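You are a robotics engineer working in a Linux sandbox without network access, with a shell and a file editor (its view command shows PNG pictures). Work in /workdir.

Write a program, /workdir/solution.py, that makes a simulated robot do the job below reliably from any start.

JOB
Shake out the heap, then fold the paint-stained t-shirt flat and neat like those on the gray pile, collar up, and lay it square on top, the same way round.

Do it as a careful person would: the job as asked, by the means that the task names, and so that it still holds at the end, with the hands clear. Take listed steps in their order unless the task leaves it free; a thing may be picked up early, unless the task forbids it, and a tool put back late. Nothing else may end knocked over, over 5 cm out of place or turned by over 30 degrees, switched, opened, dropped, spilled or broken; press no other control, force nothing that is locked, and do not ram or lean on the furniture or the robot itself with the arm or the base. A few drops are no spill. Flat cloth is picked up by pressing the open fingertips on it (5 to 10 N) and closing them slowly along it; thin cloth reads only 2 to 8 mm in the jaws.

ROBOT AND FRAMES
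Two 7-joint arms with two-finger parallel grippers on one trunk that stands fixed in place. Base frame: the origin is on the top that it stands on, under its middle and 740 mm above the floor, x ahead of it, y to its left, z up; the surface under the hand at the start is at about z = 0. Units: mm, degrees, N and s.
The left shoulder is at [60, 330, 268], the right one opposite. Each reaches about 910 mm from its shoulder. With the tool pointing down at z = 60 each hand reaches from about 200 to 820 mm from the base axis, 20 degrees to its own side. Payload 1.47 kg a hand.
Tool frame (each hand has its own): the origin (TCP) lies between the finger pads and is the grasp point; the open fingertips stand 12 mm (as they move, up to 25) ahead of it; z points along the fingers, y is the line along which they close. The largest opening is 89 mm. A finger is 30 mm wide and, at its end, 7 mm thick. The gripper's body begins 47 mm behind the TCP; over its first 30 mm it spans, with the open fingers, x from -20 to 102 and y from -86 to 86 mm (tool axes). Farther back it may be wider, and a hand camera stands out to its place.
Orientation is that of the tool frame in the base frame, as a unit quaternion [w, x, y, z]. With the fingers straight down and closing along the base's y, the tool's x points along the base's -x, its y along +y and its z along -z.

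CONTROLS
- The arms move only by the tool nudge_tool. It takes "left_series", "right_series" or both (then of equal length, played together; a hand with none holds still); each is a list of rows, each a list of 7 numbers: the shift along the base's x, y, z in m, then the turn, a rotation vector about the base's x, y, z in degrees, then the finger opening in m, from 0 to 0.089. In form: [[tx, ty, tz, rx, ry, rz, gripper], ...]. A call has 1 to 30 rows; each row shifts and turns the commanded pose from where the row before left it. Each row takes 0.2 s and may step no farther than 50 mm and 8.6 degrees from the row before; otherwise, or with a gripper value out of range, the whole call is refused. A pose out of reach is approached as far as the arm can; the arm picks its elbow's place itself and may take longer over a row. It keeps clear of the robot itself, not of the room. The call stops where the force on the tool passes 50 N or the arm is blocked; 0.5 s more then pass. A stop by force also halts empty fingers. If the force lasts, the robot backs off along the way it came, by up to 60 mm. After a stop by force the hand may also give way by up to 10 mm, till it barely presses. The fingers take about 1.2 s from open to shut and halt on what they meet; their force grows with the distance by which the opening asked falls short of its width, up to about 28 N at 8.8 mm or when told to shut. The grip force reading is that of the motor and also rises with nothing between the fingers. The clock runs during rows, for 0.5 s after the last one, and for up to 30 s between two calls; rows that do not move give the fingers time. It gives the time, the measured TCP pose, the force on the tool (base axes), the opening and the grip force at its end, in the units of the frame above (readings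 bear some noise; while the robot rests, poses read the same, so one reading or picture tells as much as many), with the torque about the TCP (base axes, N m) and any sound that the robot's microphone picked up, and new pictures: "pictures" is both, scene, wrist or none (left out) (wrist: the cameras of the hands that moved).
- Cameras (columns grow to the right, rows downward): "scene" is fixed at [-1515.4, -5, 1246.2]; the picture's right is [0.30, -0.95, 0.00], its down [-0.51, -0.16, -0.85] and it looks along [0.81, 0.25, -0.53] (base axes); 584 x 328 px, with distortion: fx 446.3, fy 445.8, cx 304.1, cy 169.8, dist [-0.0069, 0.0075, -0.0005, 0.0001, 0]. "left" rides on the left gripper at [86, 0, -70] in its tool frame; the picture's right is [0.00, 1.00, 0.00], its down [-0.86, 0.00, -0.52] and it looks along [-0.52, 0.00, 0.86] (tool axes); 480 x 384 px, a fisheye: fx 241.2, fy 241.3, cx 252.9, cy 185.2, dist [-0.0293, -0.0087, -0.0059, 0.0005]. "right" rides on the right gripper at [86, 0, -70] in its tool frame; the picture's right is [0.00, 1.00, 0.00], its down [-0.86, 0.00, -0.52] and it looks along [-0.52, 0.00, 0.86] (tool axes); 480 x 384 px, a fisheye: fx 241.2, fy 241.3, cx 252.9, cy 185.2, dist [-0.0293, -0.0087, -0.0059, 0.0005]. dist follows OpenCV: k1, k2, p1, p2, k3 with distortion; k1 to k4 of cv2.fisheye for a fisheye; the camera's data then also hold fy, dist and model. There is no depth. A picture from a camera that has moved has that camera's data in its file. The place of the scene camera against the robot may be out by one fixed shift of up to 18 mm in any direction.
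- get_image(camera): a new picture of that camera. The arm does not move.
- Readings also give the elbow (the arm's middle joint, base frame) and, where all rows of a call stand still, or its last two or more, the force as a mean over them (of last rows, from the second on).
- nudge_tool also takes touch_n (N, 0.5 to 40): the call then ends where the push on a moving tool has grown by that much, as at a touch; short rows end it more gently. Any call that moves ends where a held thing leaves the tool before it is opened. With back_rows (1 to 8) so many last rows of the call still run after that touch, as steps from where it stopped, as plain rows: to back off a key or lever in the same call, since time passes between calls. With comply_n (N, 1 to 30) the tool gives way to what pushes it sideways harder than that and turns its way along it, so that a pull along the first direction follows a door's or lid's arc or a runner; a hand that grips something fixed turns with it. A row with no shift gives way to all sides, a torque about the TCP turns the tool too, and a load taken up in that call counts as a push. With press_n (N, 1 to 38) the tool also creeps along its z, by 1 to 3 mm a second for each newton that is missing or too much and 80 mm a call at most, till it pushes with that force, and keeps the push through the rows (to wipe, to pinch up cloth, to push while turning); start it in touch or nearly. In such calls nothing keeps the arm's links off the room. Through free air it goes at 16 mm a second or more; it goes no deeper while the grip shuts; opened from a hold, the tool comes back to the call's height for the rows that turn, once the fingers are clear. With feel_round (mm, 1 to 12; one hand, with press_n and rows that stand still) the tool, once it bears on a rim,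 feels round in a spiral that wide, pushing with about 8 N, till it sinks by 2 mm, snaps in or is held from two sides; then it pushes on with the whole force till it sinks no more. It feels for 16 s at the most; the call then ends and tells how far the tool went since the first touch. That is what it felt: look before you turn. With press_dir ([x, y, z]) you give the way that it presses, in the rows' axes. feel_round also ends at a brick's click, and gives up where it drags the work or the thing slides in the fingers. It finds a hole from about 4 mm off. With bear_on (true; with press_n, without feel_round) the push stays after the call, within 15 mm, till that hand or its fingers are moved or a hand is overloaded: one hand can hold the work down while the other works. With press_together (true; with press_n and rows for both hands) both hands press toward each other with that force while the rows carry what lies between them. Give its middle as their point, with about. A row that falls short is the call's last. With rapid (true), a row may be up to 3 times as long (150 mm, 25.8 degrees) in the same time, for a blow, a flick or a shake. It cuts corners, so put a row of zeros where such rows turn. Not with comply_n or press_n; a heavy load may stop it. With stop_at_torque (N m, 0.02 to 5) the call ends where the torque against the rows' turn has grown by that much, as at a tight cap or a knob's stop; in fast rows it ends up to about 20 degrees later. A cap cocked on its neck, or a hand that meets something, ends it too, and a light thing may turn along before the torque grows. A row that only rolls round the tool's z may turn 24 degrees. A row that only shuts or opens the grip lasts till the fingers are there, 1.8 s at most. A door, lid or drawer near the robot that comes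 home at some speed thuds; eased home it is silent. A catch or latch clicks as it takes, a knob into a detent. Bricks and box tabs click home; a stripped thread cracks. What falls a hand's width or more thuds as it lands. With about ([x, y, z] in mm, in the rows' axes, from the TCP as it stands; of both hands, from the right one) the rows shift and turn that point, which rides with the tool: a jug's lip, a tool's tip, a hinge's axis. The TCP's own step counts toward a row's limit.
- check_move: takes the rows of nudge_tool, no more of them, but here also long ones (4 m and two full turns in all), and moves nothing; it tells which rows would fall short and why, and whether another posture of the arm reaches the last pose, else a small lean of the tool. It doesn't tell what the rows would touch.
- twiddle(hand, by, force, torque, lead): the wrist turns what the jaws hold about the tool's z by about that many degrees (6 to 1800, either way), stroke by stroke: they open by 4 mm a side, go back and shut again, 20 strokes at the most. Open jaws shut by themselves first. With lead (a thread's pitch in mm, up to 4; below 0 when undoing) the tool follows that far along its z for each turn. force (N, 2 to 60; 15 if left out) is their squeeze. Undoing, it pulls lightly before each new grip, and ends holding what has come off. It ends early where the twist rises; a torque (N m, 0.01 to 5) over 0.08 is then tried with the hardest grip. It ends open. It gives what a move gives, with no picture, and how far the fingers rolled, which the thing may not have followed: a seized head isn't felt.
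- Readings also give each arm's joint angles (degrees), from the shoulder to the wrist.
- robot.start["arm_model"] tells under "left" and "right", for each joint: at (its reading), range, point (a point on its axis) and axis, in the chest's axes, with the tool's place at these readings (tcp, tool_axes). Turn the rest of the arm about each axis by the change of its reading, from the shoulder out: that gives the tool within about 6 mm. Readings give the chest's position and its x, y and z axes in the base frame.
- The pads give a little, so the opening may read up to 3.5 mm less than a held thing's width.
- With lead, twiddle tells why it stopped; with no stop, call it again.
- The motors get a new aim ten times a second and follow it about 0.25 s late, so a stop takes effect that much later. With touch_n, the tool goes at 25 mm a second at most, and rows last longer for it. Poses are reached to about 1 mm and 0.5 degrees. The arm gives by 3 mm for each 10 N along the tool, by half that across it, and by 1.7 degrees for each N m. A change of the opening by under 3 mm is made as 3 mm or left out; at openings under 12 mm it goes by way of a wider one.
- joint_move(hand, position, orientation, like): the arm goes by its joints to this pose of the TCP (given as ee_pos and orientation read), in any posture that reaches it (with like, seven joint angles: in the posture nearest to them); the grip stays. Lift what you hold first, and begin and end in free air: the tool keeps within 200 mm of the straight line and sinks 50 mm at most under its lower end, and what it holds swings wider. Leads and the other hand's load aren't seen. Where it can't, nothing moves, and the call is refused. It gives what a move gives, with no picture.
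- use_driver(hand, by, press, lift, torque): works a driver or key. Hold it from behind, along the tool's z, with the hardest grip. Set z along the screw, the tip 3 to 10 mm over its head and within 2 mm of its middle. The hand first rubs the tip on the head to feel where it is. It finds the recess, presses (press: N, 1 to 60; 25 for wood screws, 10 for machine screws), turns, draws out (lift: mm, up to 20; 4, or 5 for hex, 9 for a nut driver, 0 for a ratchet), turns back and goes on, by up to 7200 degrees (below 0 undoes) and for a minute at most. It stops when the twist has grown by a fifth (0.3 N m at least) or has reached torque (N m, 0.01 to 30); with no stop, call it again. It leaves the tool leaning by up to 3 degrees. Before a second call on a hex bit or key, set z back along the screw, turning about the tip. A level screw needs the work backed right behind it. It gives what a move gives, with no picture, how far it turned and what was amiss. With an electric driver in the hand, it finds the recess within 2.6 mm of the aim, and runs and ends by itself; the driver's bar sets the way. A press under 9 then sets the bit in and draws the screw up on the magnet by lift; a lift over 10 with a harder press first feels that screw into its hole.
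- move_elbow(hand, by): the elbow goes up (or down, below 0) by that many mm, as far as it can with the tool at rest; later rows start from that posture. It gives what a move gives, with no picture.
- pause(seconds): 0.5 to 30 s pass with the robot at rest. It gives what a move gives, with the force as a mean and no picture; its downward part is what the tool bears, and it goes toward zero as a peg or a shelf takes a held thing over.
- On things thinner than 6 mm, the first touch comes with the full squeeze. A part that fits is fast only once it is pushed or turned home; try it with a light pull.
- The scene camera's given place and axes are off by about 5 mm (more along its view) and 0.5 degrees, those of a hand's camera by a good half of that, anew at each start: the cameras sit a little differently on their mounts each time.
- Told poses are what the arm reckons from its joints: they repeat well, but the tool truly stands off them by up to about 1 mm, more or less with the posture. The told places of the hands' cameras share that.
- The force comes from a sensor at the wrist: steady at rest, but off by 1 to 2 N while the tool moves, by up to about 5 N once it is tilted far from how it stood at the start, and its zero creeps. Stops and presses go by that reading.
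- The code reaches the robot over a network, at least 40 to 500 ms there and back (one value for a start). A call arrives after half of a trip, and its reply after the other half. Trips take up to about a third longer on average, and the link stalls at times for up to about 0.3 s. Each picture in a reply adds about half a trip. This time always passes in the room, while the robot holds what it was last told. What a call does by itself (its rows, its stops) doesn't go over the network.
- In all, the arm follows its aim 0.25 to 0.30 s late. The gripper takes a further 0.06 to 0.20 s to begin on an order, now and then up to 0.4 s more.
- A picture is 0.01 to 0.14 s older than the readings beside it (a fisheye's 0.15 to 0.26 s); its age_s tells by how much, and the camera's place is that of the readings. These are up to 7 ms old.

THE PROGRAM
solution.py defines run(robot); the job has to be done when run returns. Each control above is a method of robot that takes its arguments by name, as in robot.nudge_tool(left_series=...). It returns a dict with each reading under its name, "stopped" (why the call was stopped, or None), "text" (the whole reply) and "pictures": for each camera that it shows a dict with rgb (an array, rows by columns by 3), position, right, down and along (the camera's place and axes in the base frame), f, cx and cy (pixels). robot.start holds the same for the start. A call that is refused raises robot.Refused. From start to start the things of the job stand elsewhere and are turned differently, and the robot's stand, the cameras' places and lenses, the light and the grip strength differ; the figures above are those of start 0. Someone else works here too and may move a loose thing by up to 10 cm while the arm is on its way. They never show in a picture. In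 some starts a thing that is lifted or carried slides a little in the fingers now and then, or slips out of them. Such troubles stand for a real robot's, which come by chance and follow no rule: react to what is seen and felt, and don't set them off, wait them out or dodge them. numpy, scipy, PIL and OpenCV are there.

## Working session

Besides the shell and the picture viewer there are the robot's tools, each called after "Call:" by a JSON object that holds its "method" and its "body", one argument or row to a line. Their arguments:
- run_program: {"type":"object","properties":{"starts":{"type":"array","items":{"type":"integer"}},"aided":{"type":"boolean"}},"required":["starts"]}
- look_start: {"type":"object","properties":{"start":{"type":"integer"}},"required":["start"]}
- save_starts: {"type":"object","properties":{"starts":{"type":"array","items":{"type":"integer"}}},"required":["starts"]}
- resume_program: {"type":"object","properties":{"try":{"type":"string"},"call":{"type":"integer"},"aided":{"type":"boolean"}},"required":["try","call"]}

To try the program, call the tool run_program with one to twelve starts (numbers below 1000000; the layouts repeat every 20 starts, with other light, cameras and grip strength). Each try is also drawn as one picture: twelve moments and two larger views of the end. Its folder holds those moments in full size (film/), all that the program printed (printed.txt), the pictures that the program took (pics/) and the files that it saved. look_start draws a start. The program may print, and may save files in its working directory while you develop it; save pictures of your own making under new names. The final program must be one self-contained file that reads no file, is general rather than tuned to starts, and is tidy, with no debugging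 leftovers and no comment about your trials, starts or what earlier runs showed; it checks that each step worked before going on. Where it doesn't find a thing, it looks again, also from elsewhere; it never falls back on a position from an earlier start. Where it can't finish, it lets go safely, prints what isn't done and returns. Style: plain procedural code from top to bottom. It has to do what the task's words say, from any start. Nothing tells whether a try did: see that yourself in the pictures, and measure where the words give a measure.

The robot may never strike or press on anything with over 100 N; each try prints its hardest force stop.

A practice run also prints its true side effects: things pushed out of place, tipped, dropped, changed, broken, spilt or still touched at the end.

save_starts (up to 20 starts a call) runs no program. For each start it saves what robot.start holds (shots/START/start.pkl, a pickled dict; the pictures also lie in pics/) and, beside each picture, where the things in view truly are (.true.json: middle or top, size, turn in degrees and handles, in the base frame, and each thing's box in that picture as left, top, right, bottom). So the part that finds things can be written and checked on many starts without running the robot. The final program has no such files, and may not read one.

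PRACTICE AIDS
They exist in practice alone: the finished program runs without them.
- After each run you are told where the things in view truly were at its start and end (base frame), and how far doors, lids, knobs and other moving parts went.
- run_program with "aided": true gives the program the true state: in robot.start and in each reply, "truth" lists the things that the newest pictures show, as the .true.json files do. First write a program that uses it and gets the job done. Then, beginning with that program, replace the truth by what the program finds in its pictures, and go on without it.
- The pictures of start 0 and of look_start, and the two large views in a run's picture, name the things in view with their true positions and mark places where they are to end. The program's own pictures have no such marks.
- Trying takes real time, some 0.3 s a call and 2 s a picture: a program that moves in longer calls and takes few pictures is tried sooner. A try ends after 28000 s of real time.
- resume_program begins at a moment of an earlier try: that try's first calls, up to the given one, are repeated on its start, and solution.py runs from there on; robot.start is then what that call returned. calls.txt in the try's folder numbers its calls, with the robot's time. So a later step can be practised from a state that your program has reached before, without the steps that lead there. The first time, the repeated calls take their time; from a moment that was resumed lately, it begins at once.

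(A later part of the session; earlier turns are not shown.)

Call:
{"method": "run_program", "body": {
  "starts": [20,21,22,23,27,28,29,30,31,32,33,39],
  "aided": true
}}

```text
start 20: the program ran to its end; ended at 239 s after 101 calls; force stops 0; side effects: sh tee is still touched; picture: runs/023_start20/film.png
truly, at the start (base frame, mm): paint-stained t-shirt middle [230.0, 40.0, 40.0], its own corners (two of the hem, then the upper outer ends) [[167.0, -87.0, 2.0], [223.0, 41.0, 1.0], [291.0, -59.0, 2.0], [146.0, -16.0, 1.0]], the middle of its top edge [267.0, 177.0, 2.0], 13% lying open; folded gray t-shirt middle [423.0, 487.0, 38.0], turned 80.0 degrees; folded gray t-shirt middle [426.0, 490.0, 19.0], turned 79.0 degrees; shirt board middle [422.0, 491.0, 5.0], turned 80.0 degrees
truly, at the end (base frame, mm): paint-stained t-shirt middle [358.0, -170.0, 99.0], its own corners (two of the hem, then the upper outer ends) [[203.0, 120.0, 328.0], [320.0, -17.0, 2.0], [679.0, -209.0, 10.0], [354.0, -334.0, 142.0]], the middle of its top edge [430.0, -421.0, 45.0], 46% lying open
 right 10 [ 2. 27.] joint j1 1 err 1.0
laid #99 t=238.1 wall=5687 | l [202, 113, 318] w=3.2 ff=27 F=[0.5, -1.1, -0.7] | r [340, -404, 225] w=3.7 ff=26 F=[0.3, 1.0, 0.0]
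   truth #100 [[203, 120, 328], [320, -17, 2], [679, -209, 10], [353, -334, 142], [429, -421, 45]] open 0.46 top 334.0 up
TIME CAP

start 21: the program ran to its end; ended at 300 s after 126 calls; force stops 1, the hardest at 50 N; side effects: sh tee is still touched; picture: runs/023_start21/film.png
truly, at the start (base frame, mm): paint-stained t-shirt middle [230.0, 40.0, 40.0], its own corners (two of the hem, then the upper outer ends) [[289.0, -88.0, 2.0], [225.0, 35.0, 1.0], [346.0, 25.0, 2.0], [221.0, -61.0, 1.0]], the middle of its top edge [147.0, 155.0, 2.0], 13% lying open; folded gray t-shirt middle [412.0, 409.0, 38.0], turned 93.0 degrees; folded gray t-shirt middle [415.0, 412.0, 19.0], turned 92.0 degrees; shirt board middle [410.0, 413.0, 5.0], turned 93.0 degrees
truly, at the end (base frame, mm): paint-stained t-shirt middle [449.0, -128.0, 24.0], its own corners (two of the hem, then the upper outer ends) [[469.0, -81.0, 11.0], [526.0, -14.0, 2.0], [452.0, 119.0, 12.0], [475.0, -365.0, 2.0]], the middle of its top edge [445.0, -189.0, 31.0], 24% lying open; folded gray t-shirt middle [412.0, 409.0, 38.0], turned 93.0 degrees; folded gray t-shirt middle [415.0, 412.0, 19.0], turned 92.0 degrees; shirt board middle [410.0, 413.0, 5.0], turned 93.0 degrees
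-9 err 0.0
pile [425. 415.   3. 356. 280.]
pinched #119 t=269.4 wall=5075 | l [634, 44, 0] w=6.5 ff=3 F=[0.3, -0.5, 1.3] | r [500, -350, 620] w=88.7 ff=0 F=[-0.2, -0.1, -0.2]
   truth #124 [[469, -81, 11], [526, -14, 2], [455, 114, 8], [475, -365, 2], [445, -189, 30]] open 0.24 top 75.0 up
TIME CAP

start 22: the program ran to its end; ended at 232 s after 103 calls; force stops 0; side effects: sh tee is still touched; picture: runs/023_start22/film.png
truly, at the start (base frame, mm): paint-stained t-shirt middle [230.0, 40.0, 40.0], its own corners (two of the hem, then the upper outer ends) [[118.0, 126.0, 2.0], [232.0, 47.0, 1.0], [121.0, -1.0, 2.0], [191.0, 134.0, 1.0]], the middle of its top edge [357.0, -23.0, 2.0], 13% lying open; folded gray t-shirt middle [413.0, 336.0, 38.0], turned 98.0 degrees; folded gray t-shirt middle [415.0, 340.0, 19.0], turned 97.0 degrees; shirt board middle [411.0, 339.0, 5.0], turned 98.0 degrees
truly, at the end (base frame, mm): paint-stained t-shirt middle [326.0, -86.0, 29.0], its own corners (two of the hem, then the upper outer ends) [[280.0, -337.0, 11.0], [385.0, -186.0, 11.0], [298.0, 251.0, 156.0], [403.0, -237.0, 1.0]], the middle of its top edge [422.0, 59.0, 2.0], 29% lying open; folded gray t-shirt middle [413.0, 336.0, 38.0], turned 98.0 degrees; folded gray t-shirt middle [415.0, 340.0, 19.0], turned 97.0 degrees; shirt board middle [411.0, 339.0, 5.0], turned 98.0 degrees
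n 0.14 top 711.0 up
   truth #99 [[304, -337, 231], [386, -204, 7], [297, 252, 246], [404, -240, 1], [407, 70, 2]] open 0.25 top 275.0 up
   ribs 23 51
   turn ('right', 0)
   truth #102 [[279, -337, 11], [386, -191, 6], [298, 252, 156], [402, -241, 1], [407, 76, 2]] open 0.29 top 173.0 up
TIME CAP

start 23: the program ran to its end; ended at 240 s after 107 calls; force stops 0; side effects: sh tee is still touched; picture: runs/023_start23/film.png
truly, at the start (base frame, mm): paint-stained t-shirt middle [230.0, 40.0, 40.0], its own corners (two of the hem, then the upper outer ends) [[90.0, 62.0, 2.0], [228.0, 47.0, 1.0], [153.0, -48.0, 2.0], [151.0, 104.0, 1.0]], the middle of its top edge [371.0, 46.0, 2.0], 13% lying open; folded gray t-shirt middle [413.0, 452.0, 38.0], turned 110.0 degrees; folded gray t-shirt middle [414.0, 456.0, 19.0], turned 109.0 degrees; shirt board middle [410.0, 454.0, 5.0], turned 110.0 degrees
truly, at the end (base frame, mm): paint-stained t-shirt middle [344.0, -32.0, 22.0], its own corners (two of the hem, then the upper outer ends) [[348.0, -359.0, 159.0], [429.0, -87.0, 9.0], [345.0, 312.0, 58.0], [552.0, -156.0, 12.0]], the middle of its top edge [444.0, 180.0, 4.0], 41% lying open
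int j1 -14 err 1.0
   truth #103 [[347, -360, 252], [420, -80, 9], [301, 388, 248], [563, -161, 10], [454, 189, 5]] open 0.37 top 260.0 up
   ribs 39 12
   turn ('left', 0)
   truth #106 [[348, -359, 159], [423, -88, 7], [345, 312, 58], [566, -161, 8], [444, 181, 5]] open 0.42 top 168.0 up
TIME CAP

start 27: the program ran to its end; ended at 240 s after 103 calls; force stops 0; side effects: sh tee is still touched; picture: runs/023_start27/film.png
truly, at the start (base frame, mm): paint-stained t-shirt middle [230.0, 40.0, 40.0], its own corners (two of the hem, then the upper outer ends) [[261.0, -98.0, 2.0], [224.0, 36.0, 1.0], [340.0, 1.0, 2.0], [200.0, -57.0, 1.0]], the middle of its top edge [173.0, 170.0, 2.0], 13% lying open; folded gray t-shirt middle [422.0, 456.0, 38.0], turned 108.0 degrees; folded gray t-shirt middle [424.0, 459.0, 19.0], turned 106.0 degrees; shirt board middle [420.0, 458.0, 5.0], turned 107.0 degrees
truly, at the end (base frame, mm): paint-stained t-shirt middle [602.0, -19.0, 449.0], its own corners (two of the hem, then the upper outer ends) [[615.0, -389.0, 557.0], [603.0, -373.0, 261.0], [581.0, 158.0, 144.0], [619.0, 164.0, 427.0]], the middle of its top edge [600.0, 284.0, 505.0], 10% lying open
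3]
gap 619 pull 0.3 #101 t=237.8 wall=5650 | l [600, 254, 620] w=3.6 ff=19 F=[0.2, -0.7, -1.0] | r [600, -366, 620] w=3.6 ff=24 F=[0.2, 0.8, -0.4]
gap 633 pull 0.6 #102 t=238.9 wall=5675 | l [600, 268, 620] w=3.6 ff=19 F=[0.3, -1.6, -0.9] | r [600, -366, 620] w=3.6 ff=23 F=[0.3, 1.1, -0.3]
TIME CAP

start 28: the program ran to its end; ended at 283 s after 120 calls; force stops 0; side effects: sh tee is still touched; picture: runs/023_start28/film.png
truly, at the start (base frame, mm): paint-stained t-shirt middle [230.0, 40.0, 40.0], its own corners (two of the hem, then the upper outer ends) [[98.0, 90.0, 2.0], [230.0, 47.0, 1.0], [137.0, -30.0, 2.0], [166.0, 118.0, 1.0]], the middle of its top edge [370.0, 16.0, 2.0], 13% lying open; folded gray t-shirt middle [402.0, 485.0, 38.0], turned 71.0 degrees; folded gray t-shirt middle [405.0, 487.0, 19.0], turned 70.0 degrees; shirt board middle [401.0, 489.0, 5.0], turned 71.0 degrees
truly, at the end (base frame, mm): paint-stained t-shirt middle [467.0, 54.0, 592.0], its own corners (two of the hem, then the upper outer ends) [[544.0, 54.0, 603.0], [530.0, 79.0, 403.0], [501.0, 12.0, 318.0], [433.0, 50.0, 538.0]], the middle of its top edge [419.0, 4.0, 461.0], 8% lying open
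r 2.0
   truth #112 [[411, -137, 1], [376, -122, 2], [298, -78, 34], [327, -99, 66], [314, -90, 3]] open 0.13 top 136.0 down
pile [412. 482. -18. 359. 282.]
pinched #119 t=279.1 wall=5596 | l [492, -88, 0] w=8.1 ff=18 F=[-0.8, -0.6, 11.6] | r [500, -350, 620] w=88.7 ff=0 F=[-0.5, 0.0, 1.7]
TIME CAP

start 29: the program ran to its end; ended at 283 s after 153 calls; force stops 0; side effects: sh tee is still touched; picture: runs/023_start29/film.png
truly, at the start (base frame, mm): paint-stained t-shirt middle [230.0, 40.0, 40.0], its own corners (two of the hem, then the upper outer ends) [[211.0, 180.0, 2.0], [236.0, 44.0, 1.0], [124.0, 89.0, 2.0], [268.0, 134.0, 1.0]], the middle of its top edge [275.0, -94.0, 2.0], 13% lying open; folded gray t-shirt middle [463.0, 458.0, 38.0], turned 94.0 degrees; folded gray t-shirt middle [465.0, 461.0, 19.0], turned 92.0 degrees; shirt board middle [461.0, 461.0, 5.0], turned 93.0 degrees
truly, at the end (base frame, mm): paint-stained t-shirt middle [318.0, -46.0, 21.0], its own corners (two of the hem, then the upper outer ends) [[414.0, -78.0, 9.0], [330.0, -369.0, 144.0], [544.0, -172.0, 1.0], [307.0, 297.0, 7.0]], the middle of its top edge [394.0, 169.0, 2.0], 41% lying open
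2.3, -2.0]
   truth #149 [[642, -74, 375], [604, -370, 676], [576, -175, 221], [599, 355, 680], [600, 180, 353]] open 0.15 top 697.0 down
   truth #151 [[413, -71, 9], [331, -369, 234], [539, -173, 1], [300, 356, 242], [404, 179, 2]] open 0.32 top 266.0 up
   ribs 43 24
   turn ('left', 0)
TIME CAP

start 30: the program ran to its end; ended at 284 s after 106 calls; force stops 0; side effects: sh tee is still touched; picture: runs/023_start30/film.png
truly, at the start (base frame, mm): paint-stained t-shirt middle [230.0, 40.0, 40.0], its own corners (two of the hem, then the upper outer ends) [[94.0, 0.0, 2.0], [226.0, 46.0, 1.0], [198.0, -72.0, 2.0], [131.0, 64.0, 1.0]], the middle of its top edge [356.0, 105.0, 2.0], 13% lying open; folded gray t-shirt middle [429.0, 507.0, 38.0], turned 106.0 degrees; folded gray t-shirt middle [431.0, 511.0, 19.0], turned 105.0 degrees; shirt board middle [426.0, 510.0, 5.0], turned 105.0 degrees
truly, at the end (base frame, mm): paint-stained t-shirt middle [438.0, 497.0, 62.0], its own corners (two of the hem, then the upper outer ends) [[326.0, 396.0, 54.0], [336.0, 540.0, 65.0], [336.0, 458.0, 56.0], [359.0, 466.0, 53.0]], the middle of its top edge [272.0, 439.0, 50.0], 27% lying open; folded gray t-shirt middle [429.0, 508.0, 38.0], turned 106.0 degrees; folded gray t-shirt middle [431.0, 511.0, 19.0], turned 105.0 degrees; shirt board middle [426.0, 510.0, 5.0], turned 105.0 degrees
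 | r [430, -130, 480] w=88.8 ff=0 F=[0.4, 0.0, -0.2]
   truth #104 [[323, 391, 52], [333, 540, 69], [328, 456, 56], [358, 463, 53], [266, 435, 50]] open 0.28 top 94.0 down
   ribs 18 267
   over [30.03029294 20.62683938] axis 18.0 16.1443444166579
The shirt does not lie square on the pile.
TIME CAP

start 31: the program ran to its end; ended at 268 s after 95 calls; force stops 1, the hardest at 57 N; side effects: sh tee is still touched; picture: runs/023_start31/film.png
truly, at the start (base frame, mm): paint-stained t-shirt middle [230.0, 40.0, 40.0], its own corners (two of the hem, then the upper outer ends) [[371.0, 24.0, 2.0], [232.0, 33.0, 1.0], [303.0, 131.0, 2.0], [311.0, -20.0, 1.0]], the middle of its top edge [89.0, 29.0, 2.0], 13% lying open; folded gray t-shirt middle [414.0, 498.0, 38.0], turned 80.0 degrees; folded gray t-shirt middle [418.0, 501.0, 19.0], turned 79.0 degrees; shirt board middle [413.0, 502.0, 5.0], turned 80.0 degrees
truly, at the end (base frame, mm): paint-stained t-shirt middle [612.0, -97.0, 502.0], its own corners (two of the hem, then the upper outer ends) [[536.0, -300.0, 249.0], [585.0, -383.0, 641.0], [663.0, -28.0, 347.0], [572.0, 82.0, 500.0]], the middle of its top edge [606.0, 100.0, 677.0], 18% lying open
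6, 176, 0] w=7.2 ff=6 F=[0.4, -0.8, 6.2]
   truth #93 [[399, -240, 42], [445, -331, 324], [547, -282, 1], [478, -163, 1], [475, -73, 17]] open 0.18 top 364.0 up
pinched #94 t=263.7 wall=5636 | l [446, -48, 0] w=8.0 ff=3 F=[-1.9, -1.5, 7.3] | r [480, -340, 345] w=3.2 ff=28 F=[0.4, 0.0, 0.5]
TIME CAP

start 32: the program ran to its end; ended at 247 s after 116 calls; force stops 0; side effects: sh tee is still touched; picture: runs/023_start32/film.png
truly, at the start (base frame, mm): paint-stained t-shirt middle [230.0, 40.0, 40.0], its own corners (two of the hem, then the upper outer ends) [[176.0, -91.0, 2.0], [223.0, 40.0, 1.0], [298.0, -55.0, 2.0], [150.0, -22.0, 1.0]], the middle of its top edge [258.0, 179.0, 2.0], 13% lying open; folded gray t-shirt middle [428.0, 362.0, 38.0], turned 87.0 degrees; folded gray t-shirt middle [431.0, 365.0, 19.0], turned 86.0 degrees; shirt board middle [426.0, 366.0, 5.0], turned 87.0 degrees
truly, at the end (base frame, mm): paint-stained t-shirt middle [361.0, -14.0, 29.0], its own corners (two of the hem, then the upper outer ends) [[548.0, -262.0, 2.0], [588.0, 192.0, 2.0], [306.0, 315.0, 145.0], [355.0, -333.0, 4.0]], the middle of its top edge [286.0, 5.0, 6.0], 51% lying open; folded gray t-shirt middle [428.0, 362.0, 38.0], turned 87.0 degrees; folded gray t-shirt middle [431.0, 365.0, 19.0], turned 86.0 degrees; shirt board middle [426.0, 366.0, 5.0], turned 87.0 degrees
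, -0.7]
   truth #112 [[585, -257, 161], [571, 204, 195], [610, 314, 681], [606, -362, 690], [612, -33, 556]] open 0.12 top 699.0 down
   truth #114 [[566, -264, 2], [588, 192, 2], [308, 314, 236], [342, -361, 245], [319, -32, 119]] open 0.47 top 262.0 up
   ribs 3 93
   turn ('right', 50)
TIME CAP

start 33: the program ran to its end; ended at 250 s after 98 calls; force stops 0; side effects: sh tee is still touched; picture: runs/023_start33/film.png
truly, at the start (base frame, mm): paint-stained t-shirt middle [230.0, 40.0, 40.0], its own corners (two of the hem, then the upper outer ends) [[365.0, -1.0, 2.0], [231.0, 33.0, 1.0], [318.0, 116.0, 2.0], [299.0, -34.0, 1.0]], the middle of its top edge [89.0, 55.0, 2.0], 13% lying open; folded gray t-shirt middle [440.0, 365.0, 38.0], turned 104.0 degrees; folded gray t-shirt middle [442.0, 368.0, 19.0], turned 103.0 degrees; shirt board middle [438.0, 368.0, 5.0], turned 104.0 degrees
truly, at the end (base frame, mm): paint-stained t-shirt middle [379.0, -62.0, 28.0], its own corners (two of the hem, then the upper outer ends) [[346.0, -307.0, 27.0], [287.0, -253.0, 4.0], [299.0, 220.0, 161.0], [471.0, -157.0, 1.0]], the middle of its top edge [470.0, 147.0, 2.0], 40% lying open; folded gray t-shirt middle [440.0, 365.0, 38.0], turned 104.0 degrees; folded gray t-shirt middle [442.0, 368.0, 19.0], turned 103.0 degrees; shirt board middle [438.0, 368.0, 5.0], turned 104.0 degrees
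 -0.8]
   truth #93 [[617, -272, 493], [590, -265, 528], [593, 221, 685], [560, -152, 118], [564, 145, 340]] open 0.15 top 695.0 down
   truth #95 [[373, -302, 82], [338, -278, 104], [298, 220, 250], [471, -157, 1], [470, 147, 2]] open 0.35 top 265.0 down
   ribs 54 20
   turn ('right', 0)
TIME CAP

start 39: the program ran to its end; ended at 280 s after 136 calls; force stops 1, the hardest at 50 N; side effects: sh tee is still touched; picture: runs/023_start39/film.png
truly, at the start (base frame, mm): paint-stained t-shirt middle [230.0, 40.0, 40.0], its own corners (two of the hem, then the upper outer ends) [[103.0, -22.0, 2.0], [225.0, 45.0, 1.0], [217.0, -76.0, 2.0], [129.0, 47.0, 1.0]], the middle of its top edge [343.0, 125.0, 2.0], 13% lying open; folded gray t-shirt middle [405.0, 369.0, 38.0], turned 99.0 degrees; folded gray t-shirt middle [407.0, 372.0, 19.0], turned 98.0 degrees; shirt board middle [403.0, 372.0, 5.0], turned 98.0 degrees
truly, at the end (base frame, mm): paint-stained t-shirt middle [357.0, -91.0, 23.0], its own corners (two of the hem, then the upper outer ends) [[361.0, -184.0, 2.0], [414.0, -182.0, 32.0], [259.0, -216.0, 1.0], [398.0, 20.0, 16.0]], the middle of its top edge [341.0, 25.0, 10.0], 21% lying open
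 down
pile [418. 371.   6. 356. 292.]
pinched #132 t=269.5 wall=5539 | l [450, -138, 0] w=0.0 ff=18 F=[-0.3, -1.3, 2.7] | r [500, -350, 620] w=88.8 ff=0 F=[0.1, -0.8, 0.0]
   truth #134 [[361, -185, 2], [396, -196, 61], [259, -216, 1], [398, 20, 16], [341, 25, 10]] open 0.21 top 103.0 down
TIME CAP
```

```bash
cd /workdir && ls && wc -l lib.py arm.py see.py fit.py job.py dbg.py && cat job.py
```

```text
a1.py
act.py
arm.py
b.sh
dbg.py
dry.py
dry2.py
e.py
e007.py
e010.py
f1.py
f2.py
f3.py
f4.py
fake.py
fall.sh
fit.py
ikm.py
jl.py
job.py
kin.py
lib.py
lib0.py
mkstate.py
mont.py
off.py
old
pics
pv.py
r1.py
r2.py
r3.py
rp.py
runs
see.py
shots
show.py
solution.py
start0
state.py
t1.py
t10.py
t11.py
t12.py
t13.py
t2.py
t3.py
t4.py
t5.py
t6.py
t7.py
t8.py
t9.py
tmp
v
vis.py
  110 lib.py
  189 arm.py
  170 see.py
   57 fit.py
  496 job.py
   75 dbg.py
 1097 total
# ---------------------------------------------------------------- shaking out

STAND = {'left': (430, 130, 480), 'right': (430, -270, 480)}


def stand_at(place, heading=0.0):
    """Waypoints to a place from which the hand's camera overlooks the table."""
    return [at(place, heading, 12 * unit(heading), 89), at()]


def first_look():
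    """Find the pile, and the paint spots on the table, which are not to be taken for cloth."""
    for place in ((400, 330, 490), (400, 470, 560), (330, 250, 560)):
        move({'left': stand_at(place), 'right': stand_at((400, -100, 490))})
        pic = shot('left')
        pile = find_pile(pic)
        if pile is not None:
            S['pile'] = pile
            break
    if 'pile' not in S:
        raise Trouble('the pile was not found')
    print('pile', np.round(S['pile']))  #D
    spots, large = np.zeros(GX.shape, bool), np.zeros(GX.shape, bool)
    for pic in (pic, shot('right')):
        gray = not_wood(*top_view(pic)) & ~pile_shadow(pic, 4)
        spots |= gray
        for piece in pieces(gray, 4000):
            large |= piece
    S['spots'] = morph(spots & ~morph(large, cv2.MORPH_DILATE, 10), cv2.MORPH_DILATE, 6)


def within_reach(hand):
    """Where on the table that hand can pinch, however it is turned."""
    near_pile = morph(polygon(box_corners(S['pile'])), cv2.MORPH_DILATE, 45)
    roomy = (np.hypot(GX - 60, np.abs(GY) - 330) > 200) & (GX > 190) & (GX < 636) & (GY > -365)
    return (np.hypot(GX - 60, GY - SHOULDER[hand][1]) < 825) & roomy & TABLE & ~near_pile


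def tip_of(hand, cloth, direction, inset):
    """The point nearest to the cloth's farthest tip that the hand can pinch, and a heading for that."""
    points, good = points_of(morph(cloth, cv2.MORPH_OPEN, 6)), points_of(morph(cloth, cv2.MORPH_ERODE, 8) & within_reach(hand))
    if not len(good):
        raise Trouble('no cloth within reach of the %s hand' % hand)
    end = points[np.argmax(points @ unit(direction))]
    along = bearing(end - points[np.linalg.norm(points - end, axis=1) < 60].mean(0))
    point = good[np.argmin(np.linalg.norm(good - end + inset * unit(along), axis=1))]
    off = wrap(along - handy(hand, point), 180)
    upright = np.linalg.norm(lean_for(hand, (*point, 0))) < 15
    return point, handy(hand, point) + upright * np.sign(off) * max(0, abs(off) - 35)


def pinch_tip(hand, direction, zone=TABLE, z=8.0):
    """Pinch the tip of the shirt that lies farthest in that direction; the hand starts where it overlooks it."""
    stand = S['pose'][hand].copy()
    for attempt in range(3):
        view = look([hand], z)
        point, heading = tip_of(hand, view['cloth'] & zone, direction, 22 + 10 * attempt)
        dbg_draw(view, 'tip', [point])  #D
        move({hand: pinch_path(hand, point, heading, level=-attempt, above=160)})
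        dbg_log('pinched')  #D
        if holds(hand):
            return
        move({hand: [at(grip=60, rows=2), at(z=160)] + stand_at(stand[:3], stand[3])})
    raise Trouble('the %s hand gets no hold' % hand)


def hang_and_shake(hand):
    heading, y = -35 * SIDE[hand], 60 * SIDE[hand]
    move_holding({hand: [at(z=130), at((440, y, 540), heading), at((460, y, 830))]})
    shake([hand], (0, -60, -80), 2)


def find_shirt():
    """The map of the shirt on the table. If it shows from nowhere, the shirt has been left on the pile."""
    for left, right in (((400, 250, 490), (400, -140, 490)), ((340, 120, 560), (450, -280, 520))):
        move({'left': stand_at(left), 'right': stand_at(right)})
        cloth = look(z=20)['cloth']
        if cloth.sum() * CELL ** 2 > 12000:
            return cloth
    if 'thin' in S:
        take_off_pile()
    raise Trouble('the shirt was not found')


def take_two_tips():
    """Hang the shirt from any point, then from its lowest tip, and take the tip that is lowest then with the other hand."""
    cloth = find_shirt()
    hand = max(HANDS, key=lambda h: (cloth & within_reach(h)).sum() * (3 if h == 'left' else 1))
    if hand == 'left':
        move({'left': stand_at((400, 100, 490)), 'right': [at((500, -350, 620), 0, (40, 0))]})
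    else:
        move({'left': stand_at((400, 350, 480))})
    pinch_tip(hand, 0, z=20)
    hang_and_shake(hand)
    move_holding({hand: [at((460, -270, 230), handy(hand, (460, -270))), at((450, -300, 90))]})
    if hand == 'left':
        move({'left': [at(grip=60, rows=2), at(z=200), at((420, 50, 380)), at((400, 330, 480), 0)], 'right': [at()] * 3 + stand_at((430, -160, 480))})
    else:
        move({'right': [at(grip=60, rows=2), at(z=200)] + stand_at((430, -160, 480))})
    pinch_tip('right', 90)
    hang_and_shake('right')
    move({'right': [at((480, -340, 430), 0), at(z=345)], 'left': [at()] + stand_at((400, 100, 490), -20)})
    pinch_tip('left', 90)


def gap_between():
    return np.linalg.norm(S['pose']['left'][:3] - S['pose']['right'][:3])


def draw_taut(stride):
    """Move the left hand away from the right one till the cloth between them pulls; returns how far it went."""
    (x, y, z), slack, pull, gone = S['pose']['left'][:3], S['reply']['right_wrist_force'][1], 0.0, 0.0
    while pull < 1.5 and gap_between() < 720:
        gone += stride if pull < 0.6 else stride / 2
        move_holding({'left': [at((x, y + gone, z))]})
        pull = S['reply']['right_wrist_force'][1] - slack
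        dbg_log('gap %.0f pull %.1f' % (gap_between(), pull))  #D
    if pull > 2.5:
        gone -= min(stride / 2, 6 * (pull - 1.5))
        move_holding({'left': [at((x, y + gone, z))]})
    return gone


def spread_and_shake():
    """Lift the shirt with both hands, draw it taut between them and shake it."""
    gap = max(gap_between() - 10, 220)

    def pair(x, z):
        return at((x, gap - 370, z), 80), at((x, -370, z), 35)
    rise = tuple(at(z=max(S['pose'][hand][2], 120)) for hand in HANDS) if gap < 300 else (at(), at())
    move_holding(both(rise, pair(540, 480), pair(600, 680), (at(), at())))
    draw_taut(44)
    shake(HANDS, (0, 0, -100), 2)
    dbg_scene()  #D


def lay_across():
    """Draw the hanging shirt over the table toward the robot, still holding it."""
    y = S['pose']['left'][1]
    pairs = [(at((x, y, z), lean=(lean, 0)), at((x + more, -370, z), lean=(lean, 0))) for x, z, more, lean in ((690, 450, 0, 0), (300, 240, 30, 10))]
    move_holding(both(*pairs, (at(), at())), 65)


def draw_in(view):
    """Raise the hands till the shirt's far end is well on the table."""
    for _ in range(3):
        far = GX[view['cloth']].max(initial=0)
        if far < 640:
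            break
        rise = 100 if far > 655 else 50
        move_holding({hand: [at(z=S['pose'][hand][2] + rise), at()] for hand in HANDS}, 50)
        view = look()
    return view


def take_far_corner(hand, direction):
    """One hand lets go and takes a corner at the shirt's far end, while the other keeps its hold."""
    stand = stand_at((450, -20, 480), -15) if hand == 'left' else stand_at((450, -110, 480), 10)
    move({hand: [at(z=150), at(grip=60, rows=2), at(z=260)] + stand, OTHER[hand]: [at(z=150)]})
    pinch_tip(hand, direction, GX > 380, 3.0)


def shake_out():
    """Go from corner to corner till the left hand has a sleeve, and the right one the hem on that side."""
    take_two_tips()
    turns = []
    for _ in range(7):
        spread_and_shake()
        narrow = gap_between() < 545
        if narrow:
            lay_sideways(corner_hold())
        else:
            lay_across()
        view = look()
        axis = ribs(view, GX > 400)
        if narrow and axis is not None and abs(axis - 105) < 25:
            zone = across(layout()) > 90
            (fit, amiss), (_, reverse) = (fit_shirt(view, zone, axis + turn + np.arange(-6, 7, 3)) for turn in (0, 180))
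            print('   held fit', np.round(fit), amiss, reverse)  #D
            dbg_draw(view, 'held', lines=[on_shirt(fit, OUTLINE)])  #D
            if amiss < min(8000, reverse) and np.linalg.norm(fit[:2] - layout()[:2]) < 180:
                return fold_over(corner_hold(), 70)
        dbg_draw(view, 'laid')  #D
        draw_in(view)
        if axis is not None and abs(wrap(axis - 20 * narrow, 180)) < 27:
            turns.append(('right', 50))
        else:
            turns.append(('right', 0) if turns[-2:] == [('left', 0)] * 2 else ('left', 0))
        print('   turn', turns[-1])  #D
        take_far_corner(*turns[-1])
    raise Trouble('the shirt does not open out')


# ---------------------------------------------------------------- folding
# A hold on one side of the shirt is: how much further out the left hand has it than the right one,
# how far from the hem the left and the right hand have it, and their headings from the shirt's axis.

FOLD = 118.0
TAB = 28.0


def layout(spare=0.0):
    """Where the shirt is folded: between the wall and the pile, the collar toward the pile; spare is more room at the wall."""
    far, near = box_corners(S['pile'])[1:3]
    y = np.clip(np.interp(355, [near[0], far[0]], [near[1], far[1]]) - 720, -470, -430)
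    return np.array([np.interp(y, [-470, -440], [378, 412]), y + spare, np.interp(y, [-470, -440], [97, 101])])


def across(fit):
    """For each cell of the map, how far it lies beyond the shirt's middle line."""
    return in_pattern(fit, np.dstack([GX, GY]))[..., 0]


def corner_hold():
    return [100.0, 15 + np.sqrt(max(gap_between(), 150) ** 2 - 100 ** 2), 15.0, -32, -32]


def side_pair(fit, hold, u, z, slope=90, lean=0.0):
    """Waypoints for a hold: the right hand at u across and z high, the left one further along the cloth's slope."""
    du, dz = hold[0] * unit(slope)
    upper, lower = on_shirt(fit, [(u + du, hold[1]), (u, hold[2])])
    lean = lean * unit(fit[2] - 90)
    return at((*upper, z + dz), fit[2] + hold[3], lean), at((*lower, z), fit[2] + hold[4], lean + off_the_wall(fit, lower))


def off_the_wall(fit, place):
    return -np.interp(place[1], [-460, -380], [22, 0]) * unit(fit[2])


def lay_sideways(hold):
    """Draw the shirt, which hangs from one side, over the table's far edge toward the robot, still holding it."""
    fit = layout(25 if hold[0] else 0)
    outside = np.array([725, fit[1] + 12, 90])
    if hold[0]:
        pairs = [side_pair(outside, hold, 0, 540), side_pair(outside, hold, 0, 380), side_pair(fit, hold, 130, 290, 105), side_pair(fit, hold, -70, 225, 112, 12)]
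    else:
        pairs = [side_pair(outside, hold, 0, 570), side_pair(outside, hold, 0, 300), side_pair(fit, hold, 130, 200), side_pair(fit, hold, -40, 80), side_pair(fit, hold, 12 - FOLD, 12)]
    move_holding(both(*pairs, (at(), at())), 55)
    dbg_log('laid')  #D


def let_go(level, away):
    move({hand: release_path(hand, level, away) + stand_at(STAND[hand]) for hand in HANDS})


def fold_over(hold, flap):
    """Lay the held corners, with a flap that wide at the hem, back onto the shirt, and let them go."""
    fit, pairs = layout(25), []
    for angle in (90, 120, 150, 180):
        share = angle / 180
        u, z = -136 - flap * unit(angle)[0] - 16 * share, 0.85 * flap * unit(angle)[1] + 8 + 10 * share
        pairs.append(side_pair(fit, hold, u, z, 180 - angle, -30 * share ** 2))
    move_holding(both(*pairs), 40)
    dbg_log('folded')  #D
    let_go(11, unit(fit[2] - 90))


def look_flat():
    """The shirt as it lies with its near side folded: the view, the fit of the rest, and the area amiss there."""
    view = look()
    axis = ribs(view, GX > 350)
    fit, amiss = fit_shirt(view, across(layout()) > -40, np.arange(-8, 9, 4) + (layout()[2] if axis is None else axis))
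    print('   flat fit', np.round(fit), amiss, 'stains', stains(view), 'layout', layout())  #D
    dbg_draw(view, 'flat', lines=[on_shirt(fit, OUTLINE)])  #D
    if amiss > 15000 or abs(fit[2] - layout()[2]) > 25:
        raise Trouble('the shirt does not lie flat')
    return view, fit, amiss


def edge_along(view, fit, start, end):
    """How far along a line of the pattern, which starts on the cloth, the cloth reaches; NaN where its edge is hidden."""
    length = np.linalg.norm(np.subtract(end, start))
    columns, rows = np.round(cell_of(on_shirt(fit, np.linspace(start, end, int(length) + 1)))).astype(int).T
    rows, columns = np.clip(rows, 0, GX.shape[0] - 1), np.clip(columns, 0, GX.shape[1] - 1)
    reach = np.flatnonzero(view['cloth'][rows, columns]).max(initial=0)
    return float(reach) if view['known'][rows, columns][reach:reach + 24].any() and TABLE[rows, columns][reach:reach + 8].all() else np.nan


def hem_and_top(view, fit, u):
    """Where the cloth begins and ends at u across; the pattern stands in for a hidden edge."""
    seen = np.array([200 - edge_along(view, fit, (u, 200), (u, -80)), 400 + edge_along(view, fit, (u, 400), (u, 730))])
    return np.where(np.isnan(seen), [0, np.interp(abs(u), *np.array(HALF[6:3:-1]).T)], seen)


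def pinch_side(fit, places, opening=2 * TAB, outward=0):
    """Pinch the shirt at two places of its pattern, closing across it; the hold, or None."""
    places[1, 1] += max(0, -462 - on_shirt(fit, places[1])[1])
    paths = {}
    for hand, point, turn in zip(HANDS, on_shirt(fit, places), (-180, 0)):
        if point[0] + (1 + outward) * opening / 2 > 672:
            raise Trouble('the shirt lies too far out')
        paths[hand] = pinch_path(hand, point, fit[2] + turn, opening, -1.5, outward * unit(fit[2] - 90), off_the_wall(fit, point) / 2)
    move(paths)
    dbg_log('side')  #D
    if all(map(holds, HANDS)):
        return [places[0, 0] - places[1, 0], places[0, 1], places[1, 1], -180, 0]
    let_go(3, np.zeros(2))
    return None


def far_corners(view, fit):
    """The places just inside the far sleeve's tip and the hem's far corner, as far as they lie on the table."""
    places = np.array([(324, 506), (194, hem_and_top(view, fit, 205)[0] + 22)], float)
    places[:, 0] -= np.maximum(0, on_shirt(fit, places)[:, 0] - 618) / unit(fit[2] - 90)[0]
    return places


def hang_by_side(fit, hold, u):
    """Lift the shirt by its far side, held at u across, draw it taut and shake it."""
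    high = np.array([600, layout()[1] + 25, 90])
    slack = [hold[0], hold[1] - 15, *hold[2:]]
    move_holding(both(side_pair(fit, hold, u - 20, 100, 70), side_pair(high, slack, -60, 400), side_pair(high, slack, 0, 620), (at(), at())))
    hold[1] += draw_taut(14) - 15
    shake(HANDS, (0, 0, -90), 1)
    dbg_scene()  #D


def turn_over(fit, hold, u):
    """Lift the shirt by its far side and lay it down on its other face."""
    hang_by_side(fit, hold, u)
    lay_sideways(hold)
    if hold[0]:
        fold_over(hold, 55)
    else:
        let_go(11, -0.6 * unit(layout()[2] - 90))


def lay_strip(hold):
    """The shirt hangs from a fold line. Draw its lower side onto the table, then lay the body back over it, the held flap underneath."""
    fit = np.array([458, max(layout()[1], -462), 94])
    outside = np.array([725, fit[1] + 12, 90])
    move_holding(both(side_pair(outside, hold, 0, 570), side_pair(outside, hold, 0, 300), side_pair(fit, hold, 60, 228), side_pair(fit, hold, -242, 186)), 55)
    dbg_log('inward')  #D
    move_holding(both(*(side_pair(fit, hold, u, z) for u, z in ((-176, 208), (-125, 196), (66, 36), (100, 14)))), 40)
    dbg_log('outward')  #D
    S['thin'] = (width('left') + width('right')) / 2
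    let_go(13, 0.6 * unit(fit[2] - 90))
    return fit


def look_strip(fit):
    """The place of the folded strip, its width, and whether it is straight and face up."""
    view, heights = look(z=8), np.linspace(40, 600, 15)
    near, far = (np.array([side * edge_along(view, fit, (0, v), (260 * side, v)) for v in heights]) for side in (-1, 1))
    seen = ~np.isnan(near + far)
    dbg_draw(view, 'strip', lines=[on_shirt(fit, OUTLINE)])  #D
    if seen.sum() < 8:
        raise Trouble('the folded shirt is not in view')
    slope, middle = theilslopes((near + far)[seen] / 2, heights[seen], method='joint')[:2]
    fit = np.r_[on_shirt(fit, (middle, 0)), fit[2] - np.degrees(np.arctan(slope))]
    hems, tops = np.array([hem_and_top(view, fit, u) for u in (-40, -20, 0, 20, 40)]).T
    fit[:2] = on_shirt(fit, (0, np.clip(np.median(tops) - 669, -20, 20)))
    widths = (far - near)[seen]
    breadth = np.median(widths)
    print('   strip', np.round(fit), np.round(near).tolist(), np.round(far).tolist(), breadth, hems.tolist(), tops.tolist(), stains(view))  #D
    even = np.sort(np.abs(widths - breadth))[-3] < 14 and widths.max() < breadth + 25
    return fit, breadth, even and abs(breadth - 252) < 17 and abs(np.median(tops) - 672) < 25 and np.median(hems) > -40 and stains(view) > 350


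def fold_sides():
    """Turn the shirt over by a side's fold line till it lies flat on its back; then fold both sides under."""
    for turn in range(8):
        view, fit, amiss = look_flat()
        hem, top = hem_and_top(view, fit, FOLD)
        print('   hem top', hem, top)  #D
        on_line = top > 620
        places = np.array([(FOLD, top - 28), (FOLD, hem + 22)]) if on_line else far_corners(view, fit)
        hold = pinch_side(fit, places) if on_line else pinch_side(fit, places, 50, 1)
        if hold and on_line and stains(view) > 350 and amiss < 2000 + 1000 * turn and hold[2] < 40:
            hang_by_side(fit, hold, FOLD)
            fit, breadth, straight = look_strip(lay_strip(hold))
            if straight:
                return fit, breadth
            places = np.array([(breadth / 2 - 24, 622), (breadth / 2 - 24, 28)])
            hold = pinch_side(fit, places)
        if hold:
            turn_over(fit, hold, places[1, 0])
    raise Trouble('the sides do not fold straight')


# ---------------------------------------------------------------- stacking

WAIST = 318.0


def over_pile():
    return stand_at((S['pile'][0] - 50, S['pile'][1], 490))


def pinch_waist(fit, half):
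    """Pinch the strip at its waist, half that far to either side, so that each hand has the flap beneath as well."""
    hands = HANDS
    for attempt in range(3):
        paths = {hand: pinch_path(hand, on_shirt(fit, (SIDE[hand] * half, WAIST)), fit[2] - 90, 66 + 6 * attempt, -3.5 - attempt, above=150) for hand in hands}
        move({hand: path[2:] if attempt else path for hand, path in paths.items()})
        dbg_log('waist')  #D
        hands = [hand for hand in HANDS if width(hand) < S['thin'] + 1.8]
        if not hands:
            return


def lay_on_pile(fit, half):
    """Lift the strip by its waist, which folds it in half, and draw it onto the pile, the collar trailing on top."""
    pile, end, short = S['pile'], S['pile'][3] / 2 - 44, 0.0

    def pair(middle, axis, z):
        return tuple(at((*middle + SIDE[hand] * half * unit(axis + 90), z), axis + 90) for hand in HANDS)

    def on_pile(along, z):
        return pair(pile[:2] + along * unit(pile[2]) + (3 + 0.6 * short) * unit(pile[2] - 90), pile[2], z + PILE_TOP)
    while np.linalg.norm(on_pile(end - short, 24)[1][0][:3] - SHOULDER['right']) > REACH:
        short += 2
    print('   short', short)  #D
    middle = on_shirt(fit, (0, WAIST))
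    move_holding(both(pair(middle, fit[2] - 180, 370), pair(middle + [0, 90], -45, 425)), 45)
    move_holding(both(pair(np.array([380.0, 200]), pile[2] - 10, 425), on_pile(end - 327, 370), (at(rows=4), at())), 45)
    dbg_log('hanging')  #D
    dbg_scene()  #D
    move_holding(both(on_pile(end - 322, 280), on_pile(end - 212, 170), on_pile(end - max(85, short + 25), 62), on_pile(end - short, 24)), 33)
    dbg_log('down')  #D
    away = 0.5 * unit(pile[2])
    if short:
        move({'right': release_path('right', PILE_TOP + 20, away)})
        move({'left': [at(S['pose']['left'][:2] + short * (unit(pile[2]) + 0.6 * unit(pile[2] + 90)))]}, 15)
    move({hand: release_path(hand, PILE_TOP + 20, away) for hand in HANDS if S['pose'][hand][6] == 0})
    move({'left': [at((*pile[:2] + [0, 60], 300))] + over_pile(), 'right': [at((480, 170, 300))] + stand_at((430, -130, 480))})


def lies_square(before, after):
    """Whether the pile now has smooth cloth on top, in line with it, and nothing reaches far over its edges."""
    pile, (image, seen) = S['pile'], top_view(after, PILE_TOP + 10)
    new = not_wood(image, seen) & ~morph(not_wood(*top_view(before, PILE_TOP + 10)), cv2.MORPH_DILATE, 4)
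    offsets = np.abs(in_pattern(pile[:3], points_of(morph(new, cv2.MORPH_OPEN, 4))))
    over = offsets[offsets.max(1) < 400].max(0, initial=0) - pile[:2:-1] / 2
    axis = ribs(dict(image=image, cloth=polygon(box_corners(pile))), seen)
    print('   over', over, 'axis', axis, pile[2])  #D
    dbg_draw(dict(image=image, known=seen, cloth=new), 'end', lines=[box_corners(pile)])  #D
    return (over < [19, 27]).all() and axis is not None and abs(wrap(axis - pile[2], 180)) < 9


def stack(fit, breadth):
    """Look for the pile anew and lay the strip on it, folded in half; whether it then lies square."""
    move({'left': over_pile()})
    before = shot('left')
    pile = find_pile(before)
    if pile is not None:
        S['pile'] = pile
    move({'left': stand_at(STAND['left'])})
    pinch_waist(fit, breadth / 2 - 32)
    lay_on_pile(fit, breadth / 2 - 32)
    dbg_log('done')  #D
    dbg_scene()  #D
    return lies_square(before, shot('left'))


def take_off_pile():
    for attempt in range(3):
        move({'left': pinch_path('left', S['pile'][:2] - 40 * attempt * unit(S['pile'][2]), S['pile'][2], level=PILE_TOP + 6 - 2 * attempt, above=150)})
        dbg_log('off pile')  #D
        if holds('left'):
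            return


def put_down():
    """Whatever is held is set down on the middle of the table, and both hands stand back."""
    for _ in range(3):
        try:
            move({hand: [at(z=max(S['pose'][hand][2], 200))] for hand in HANDS}, 40)
            held = [hand for hand in HANDS if holds(hand)]
            if held:
                places = {hand: (380, -100 + SIDE[hand] * (110 if len(held) == 2 else 0)) for hand in held}
                paths = {hand: [at(z=500), at((*places[hand], 500), 0), at(z=100)] for hand in held}
                move({hand: paths.get(hand, [at((430, 300 * SIDE[hand], 480), 0)]) for hand in HANDS}, 60)
            move({hand: [at(grip=60, rows=2), at(z=300)] + stand_at(STAND[hand]) for hand in HANDS})
            return
        except (Trouble, S['robot'].Refused):
            continue


def run(robot):
    begin(robot)
    for attempts_left in range(4, -1, -1):
        try:
            first_look()
            shake_out()
            if stack(*fold_sides()):
                return
            print('The shirt does not lie square on the pile.')
            if not attempts_left:
                break
            take_off_pile()
        except (Trouble, robot.Refused) as trouble:
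            print('A step failed:', trouble)
            dbg_scene()  #D
        put_down()
    print('Not done: the shirt is not folded neatly on the pile.')
```

```bash
cd /workdir && ls -d runs/023*; cat dbg.py
```

```text
runs/023_start20
runs/023_start21
runs/023_start22
runs/023_start23
runs/023_start27
runs/023_start28
runs/023_start29
runs/023_start30
runs/023_start31
runs/023_start32
runs/023_start33
runs/023_start39


import time, json, traceback
WALL_CAP = 5700
_print = print


def print(*a, **k):
    with open('out.txt', 'a') as f:
        _print(*a, file=f)


def dbg_begin(robot):
    S.update(t0=time.time(), calls=-1)
    dbg_keep(robot.start)


def dbg_log(tag=''):
    r = S['reply']
    print('%s #%d t=%.1f wall=%.0f' % (tag, S['calls'], r['t'], time.time() - S['t0']), *[
        '| %s %s w=%.1f ff=%.0f F=%s' % (h[0], np.round(S['pose'][h][:3]).astype(int).tolist(), width(h), r[h + '_finger_force'], np.round(r[h + '_wrist_force'], 1).tolist()) for h in HANDS])


class Enough(Exception):
    pass


def dbg_keep(reply):
    if time.time() - S['t0'] > WALL_CAP:
        raise Enough()
    S['calls'] += 1
    with open('log.jsonl', 'a') as f:
        f.write(json.dumps(dict({k: v for k, v in reply.items() if k != 'pictures'}, call=S['calls'], shots=list(reply.get('pictures') or []), pose={h: S['pose'][h].tolist() for h in HANDS}), default=str) + '\n')
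    for t in reply.get('truth', []):
        if 'paint' in t['name'] and reply.get('pictures'):
            new = np.array(t['own_corners'] + [t['neck']], float)
            if 'shown' not in S or np.abs(new - S['shown']).max() > 4:
                a, b, c = new[:3, :2]
                print('   truth #%d' % S['calls'], np.round(new).astype(int).tolist(), 'open', t['lies_open'], 'top', t['top_z'], 'up' if (b - a)[0] * (c - b)[1] > (b - a)[1] * (c - b)[0] else 'down')
            S['truth'], S['shown'] = t, new


def dbg_off():
    dbg_log('   OFF')
    print([l for l in S['reply']['text'].split('\n') if 'reach' in l or 'stop' in l])


def dbg_scene():
    dbg_keep(S['robot'].get_image(camera='scene'))


def dbg_draw(view, name, marks=(), lines=()):
    im = np.clip(view['image'] * 1.25, 0, 255).astype(np.uint8)
    cv2.drawContours(im, cv2.findContours(view['cloth'].astype(np.uint8), cv2.RETR_EXTERNAL, cv2.CHAIN_APPROX_NONE)[0], -1, (0, 255, 0), 1)
    for p in marks:
        cv2.circle(im, tuple(int(v) for v in cell_of(p[:2])), 4, (255, 0, 0), -1)
    for l in lines:
        cv2.polylines(im, [np.round(cell_of(l)).astype(np.int32)], True, (255, 255, 0), 1)
    if 'truth' in S:
        for p, t in zip(S['truth']['own_corners'] + [S['truth']['neck']], 'HHSSN'):
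            cv2.putText(im, t, tuple(int(v) for v in cell_of(p[:2]) + [-4, 4]), 0, 0.4, (0, 0, 255) if p[2] < 60 else (0, 255, 255), 1)
    cv2.imwrite('d%03d_%s.png' % (S['calls'], name), im[:, :, ::-1])


job_run = run


def run(robot):
    try:
        job_run(robot)
    except Enough:
        print('TIME CAP')
    except Exception:
        print(traceback.format_exc())
    _print(open('out.txt').read()[-300:])
```

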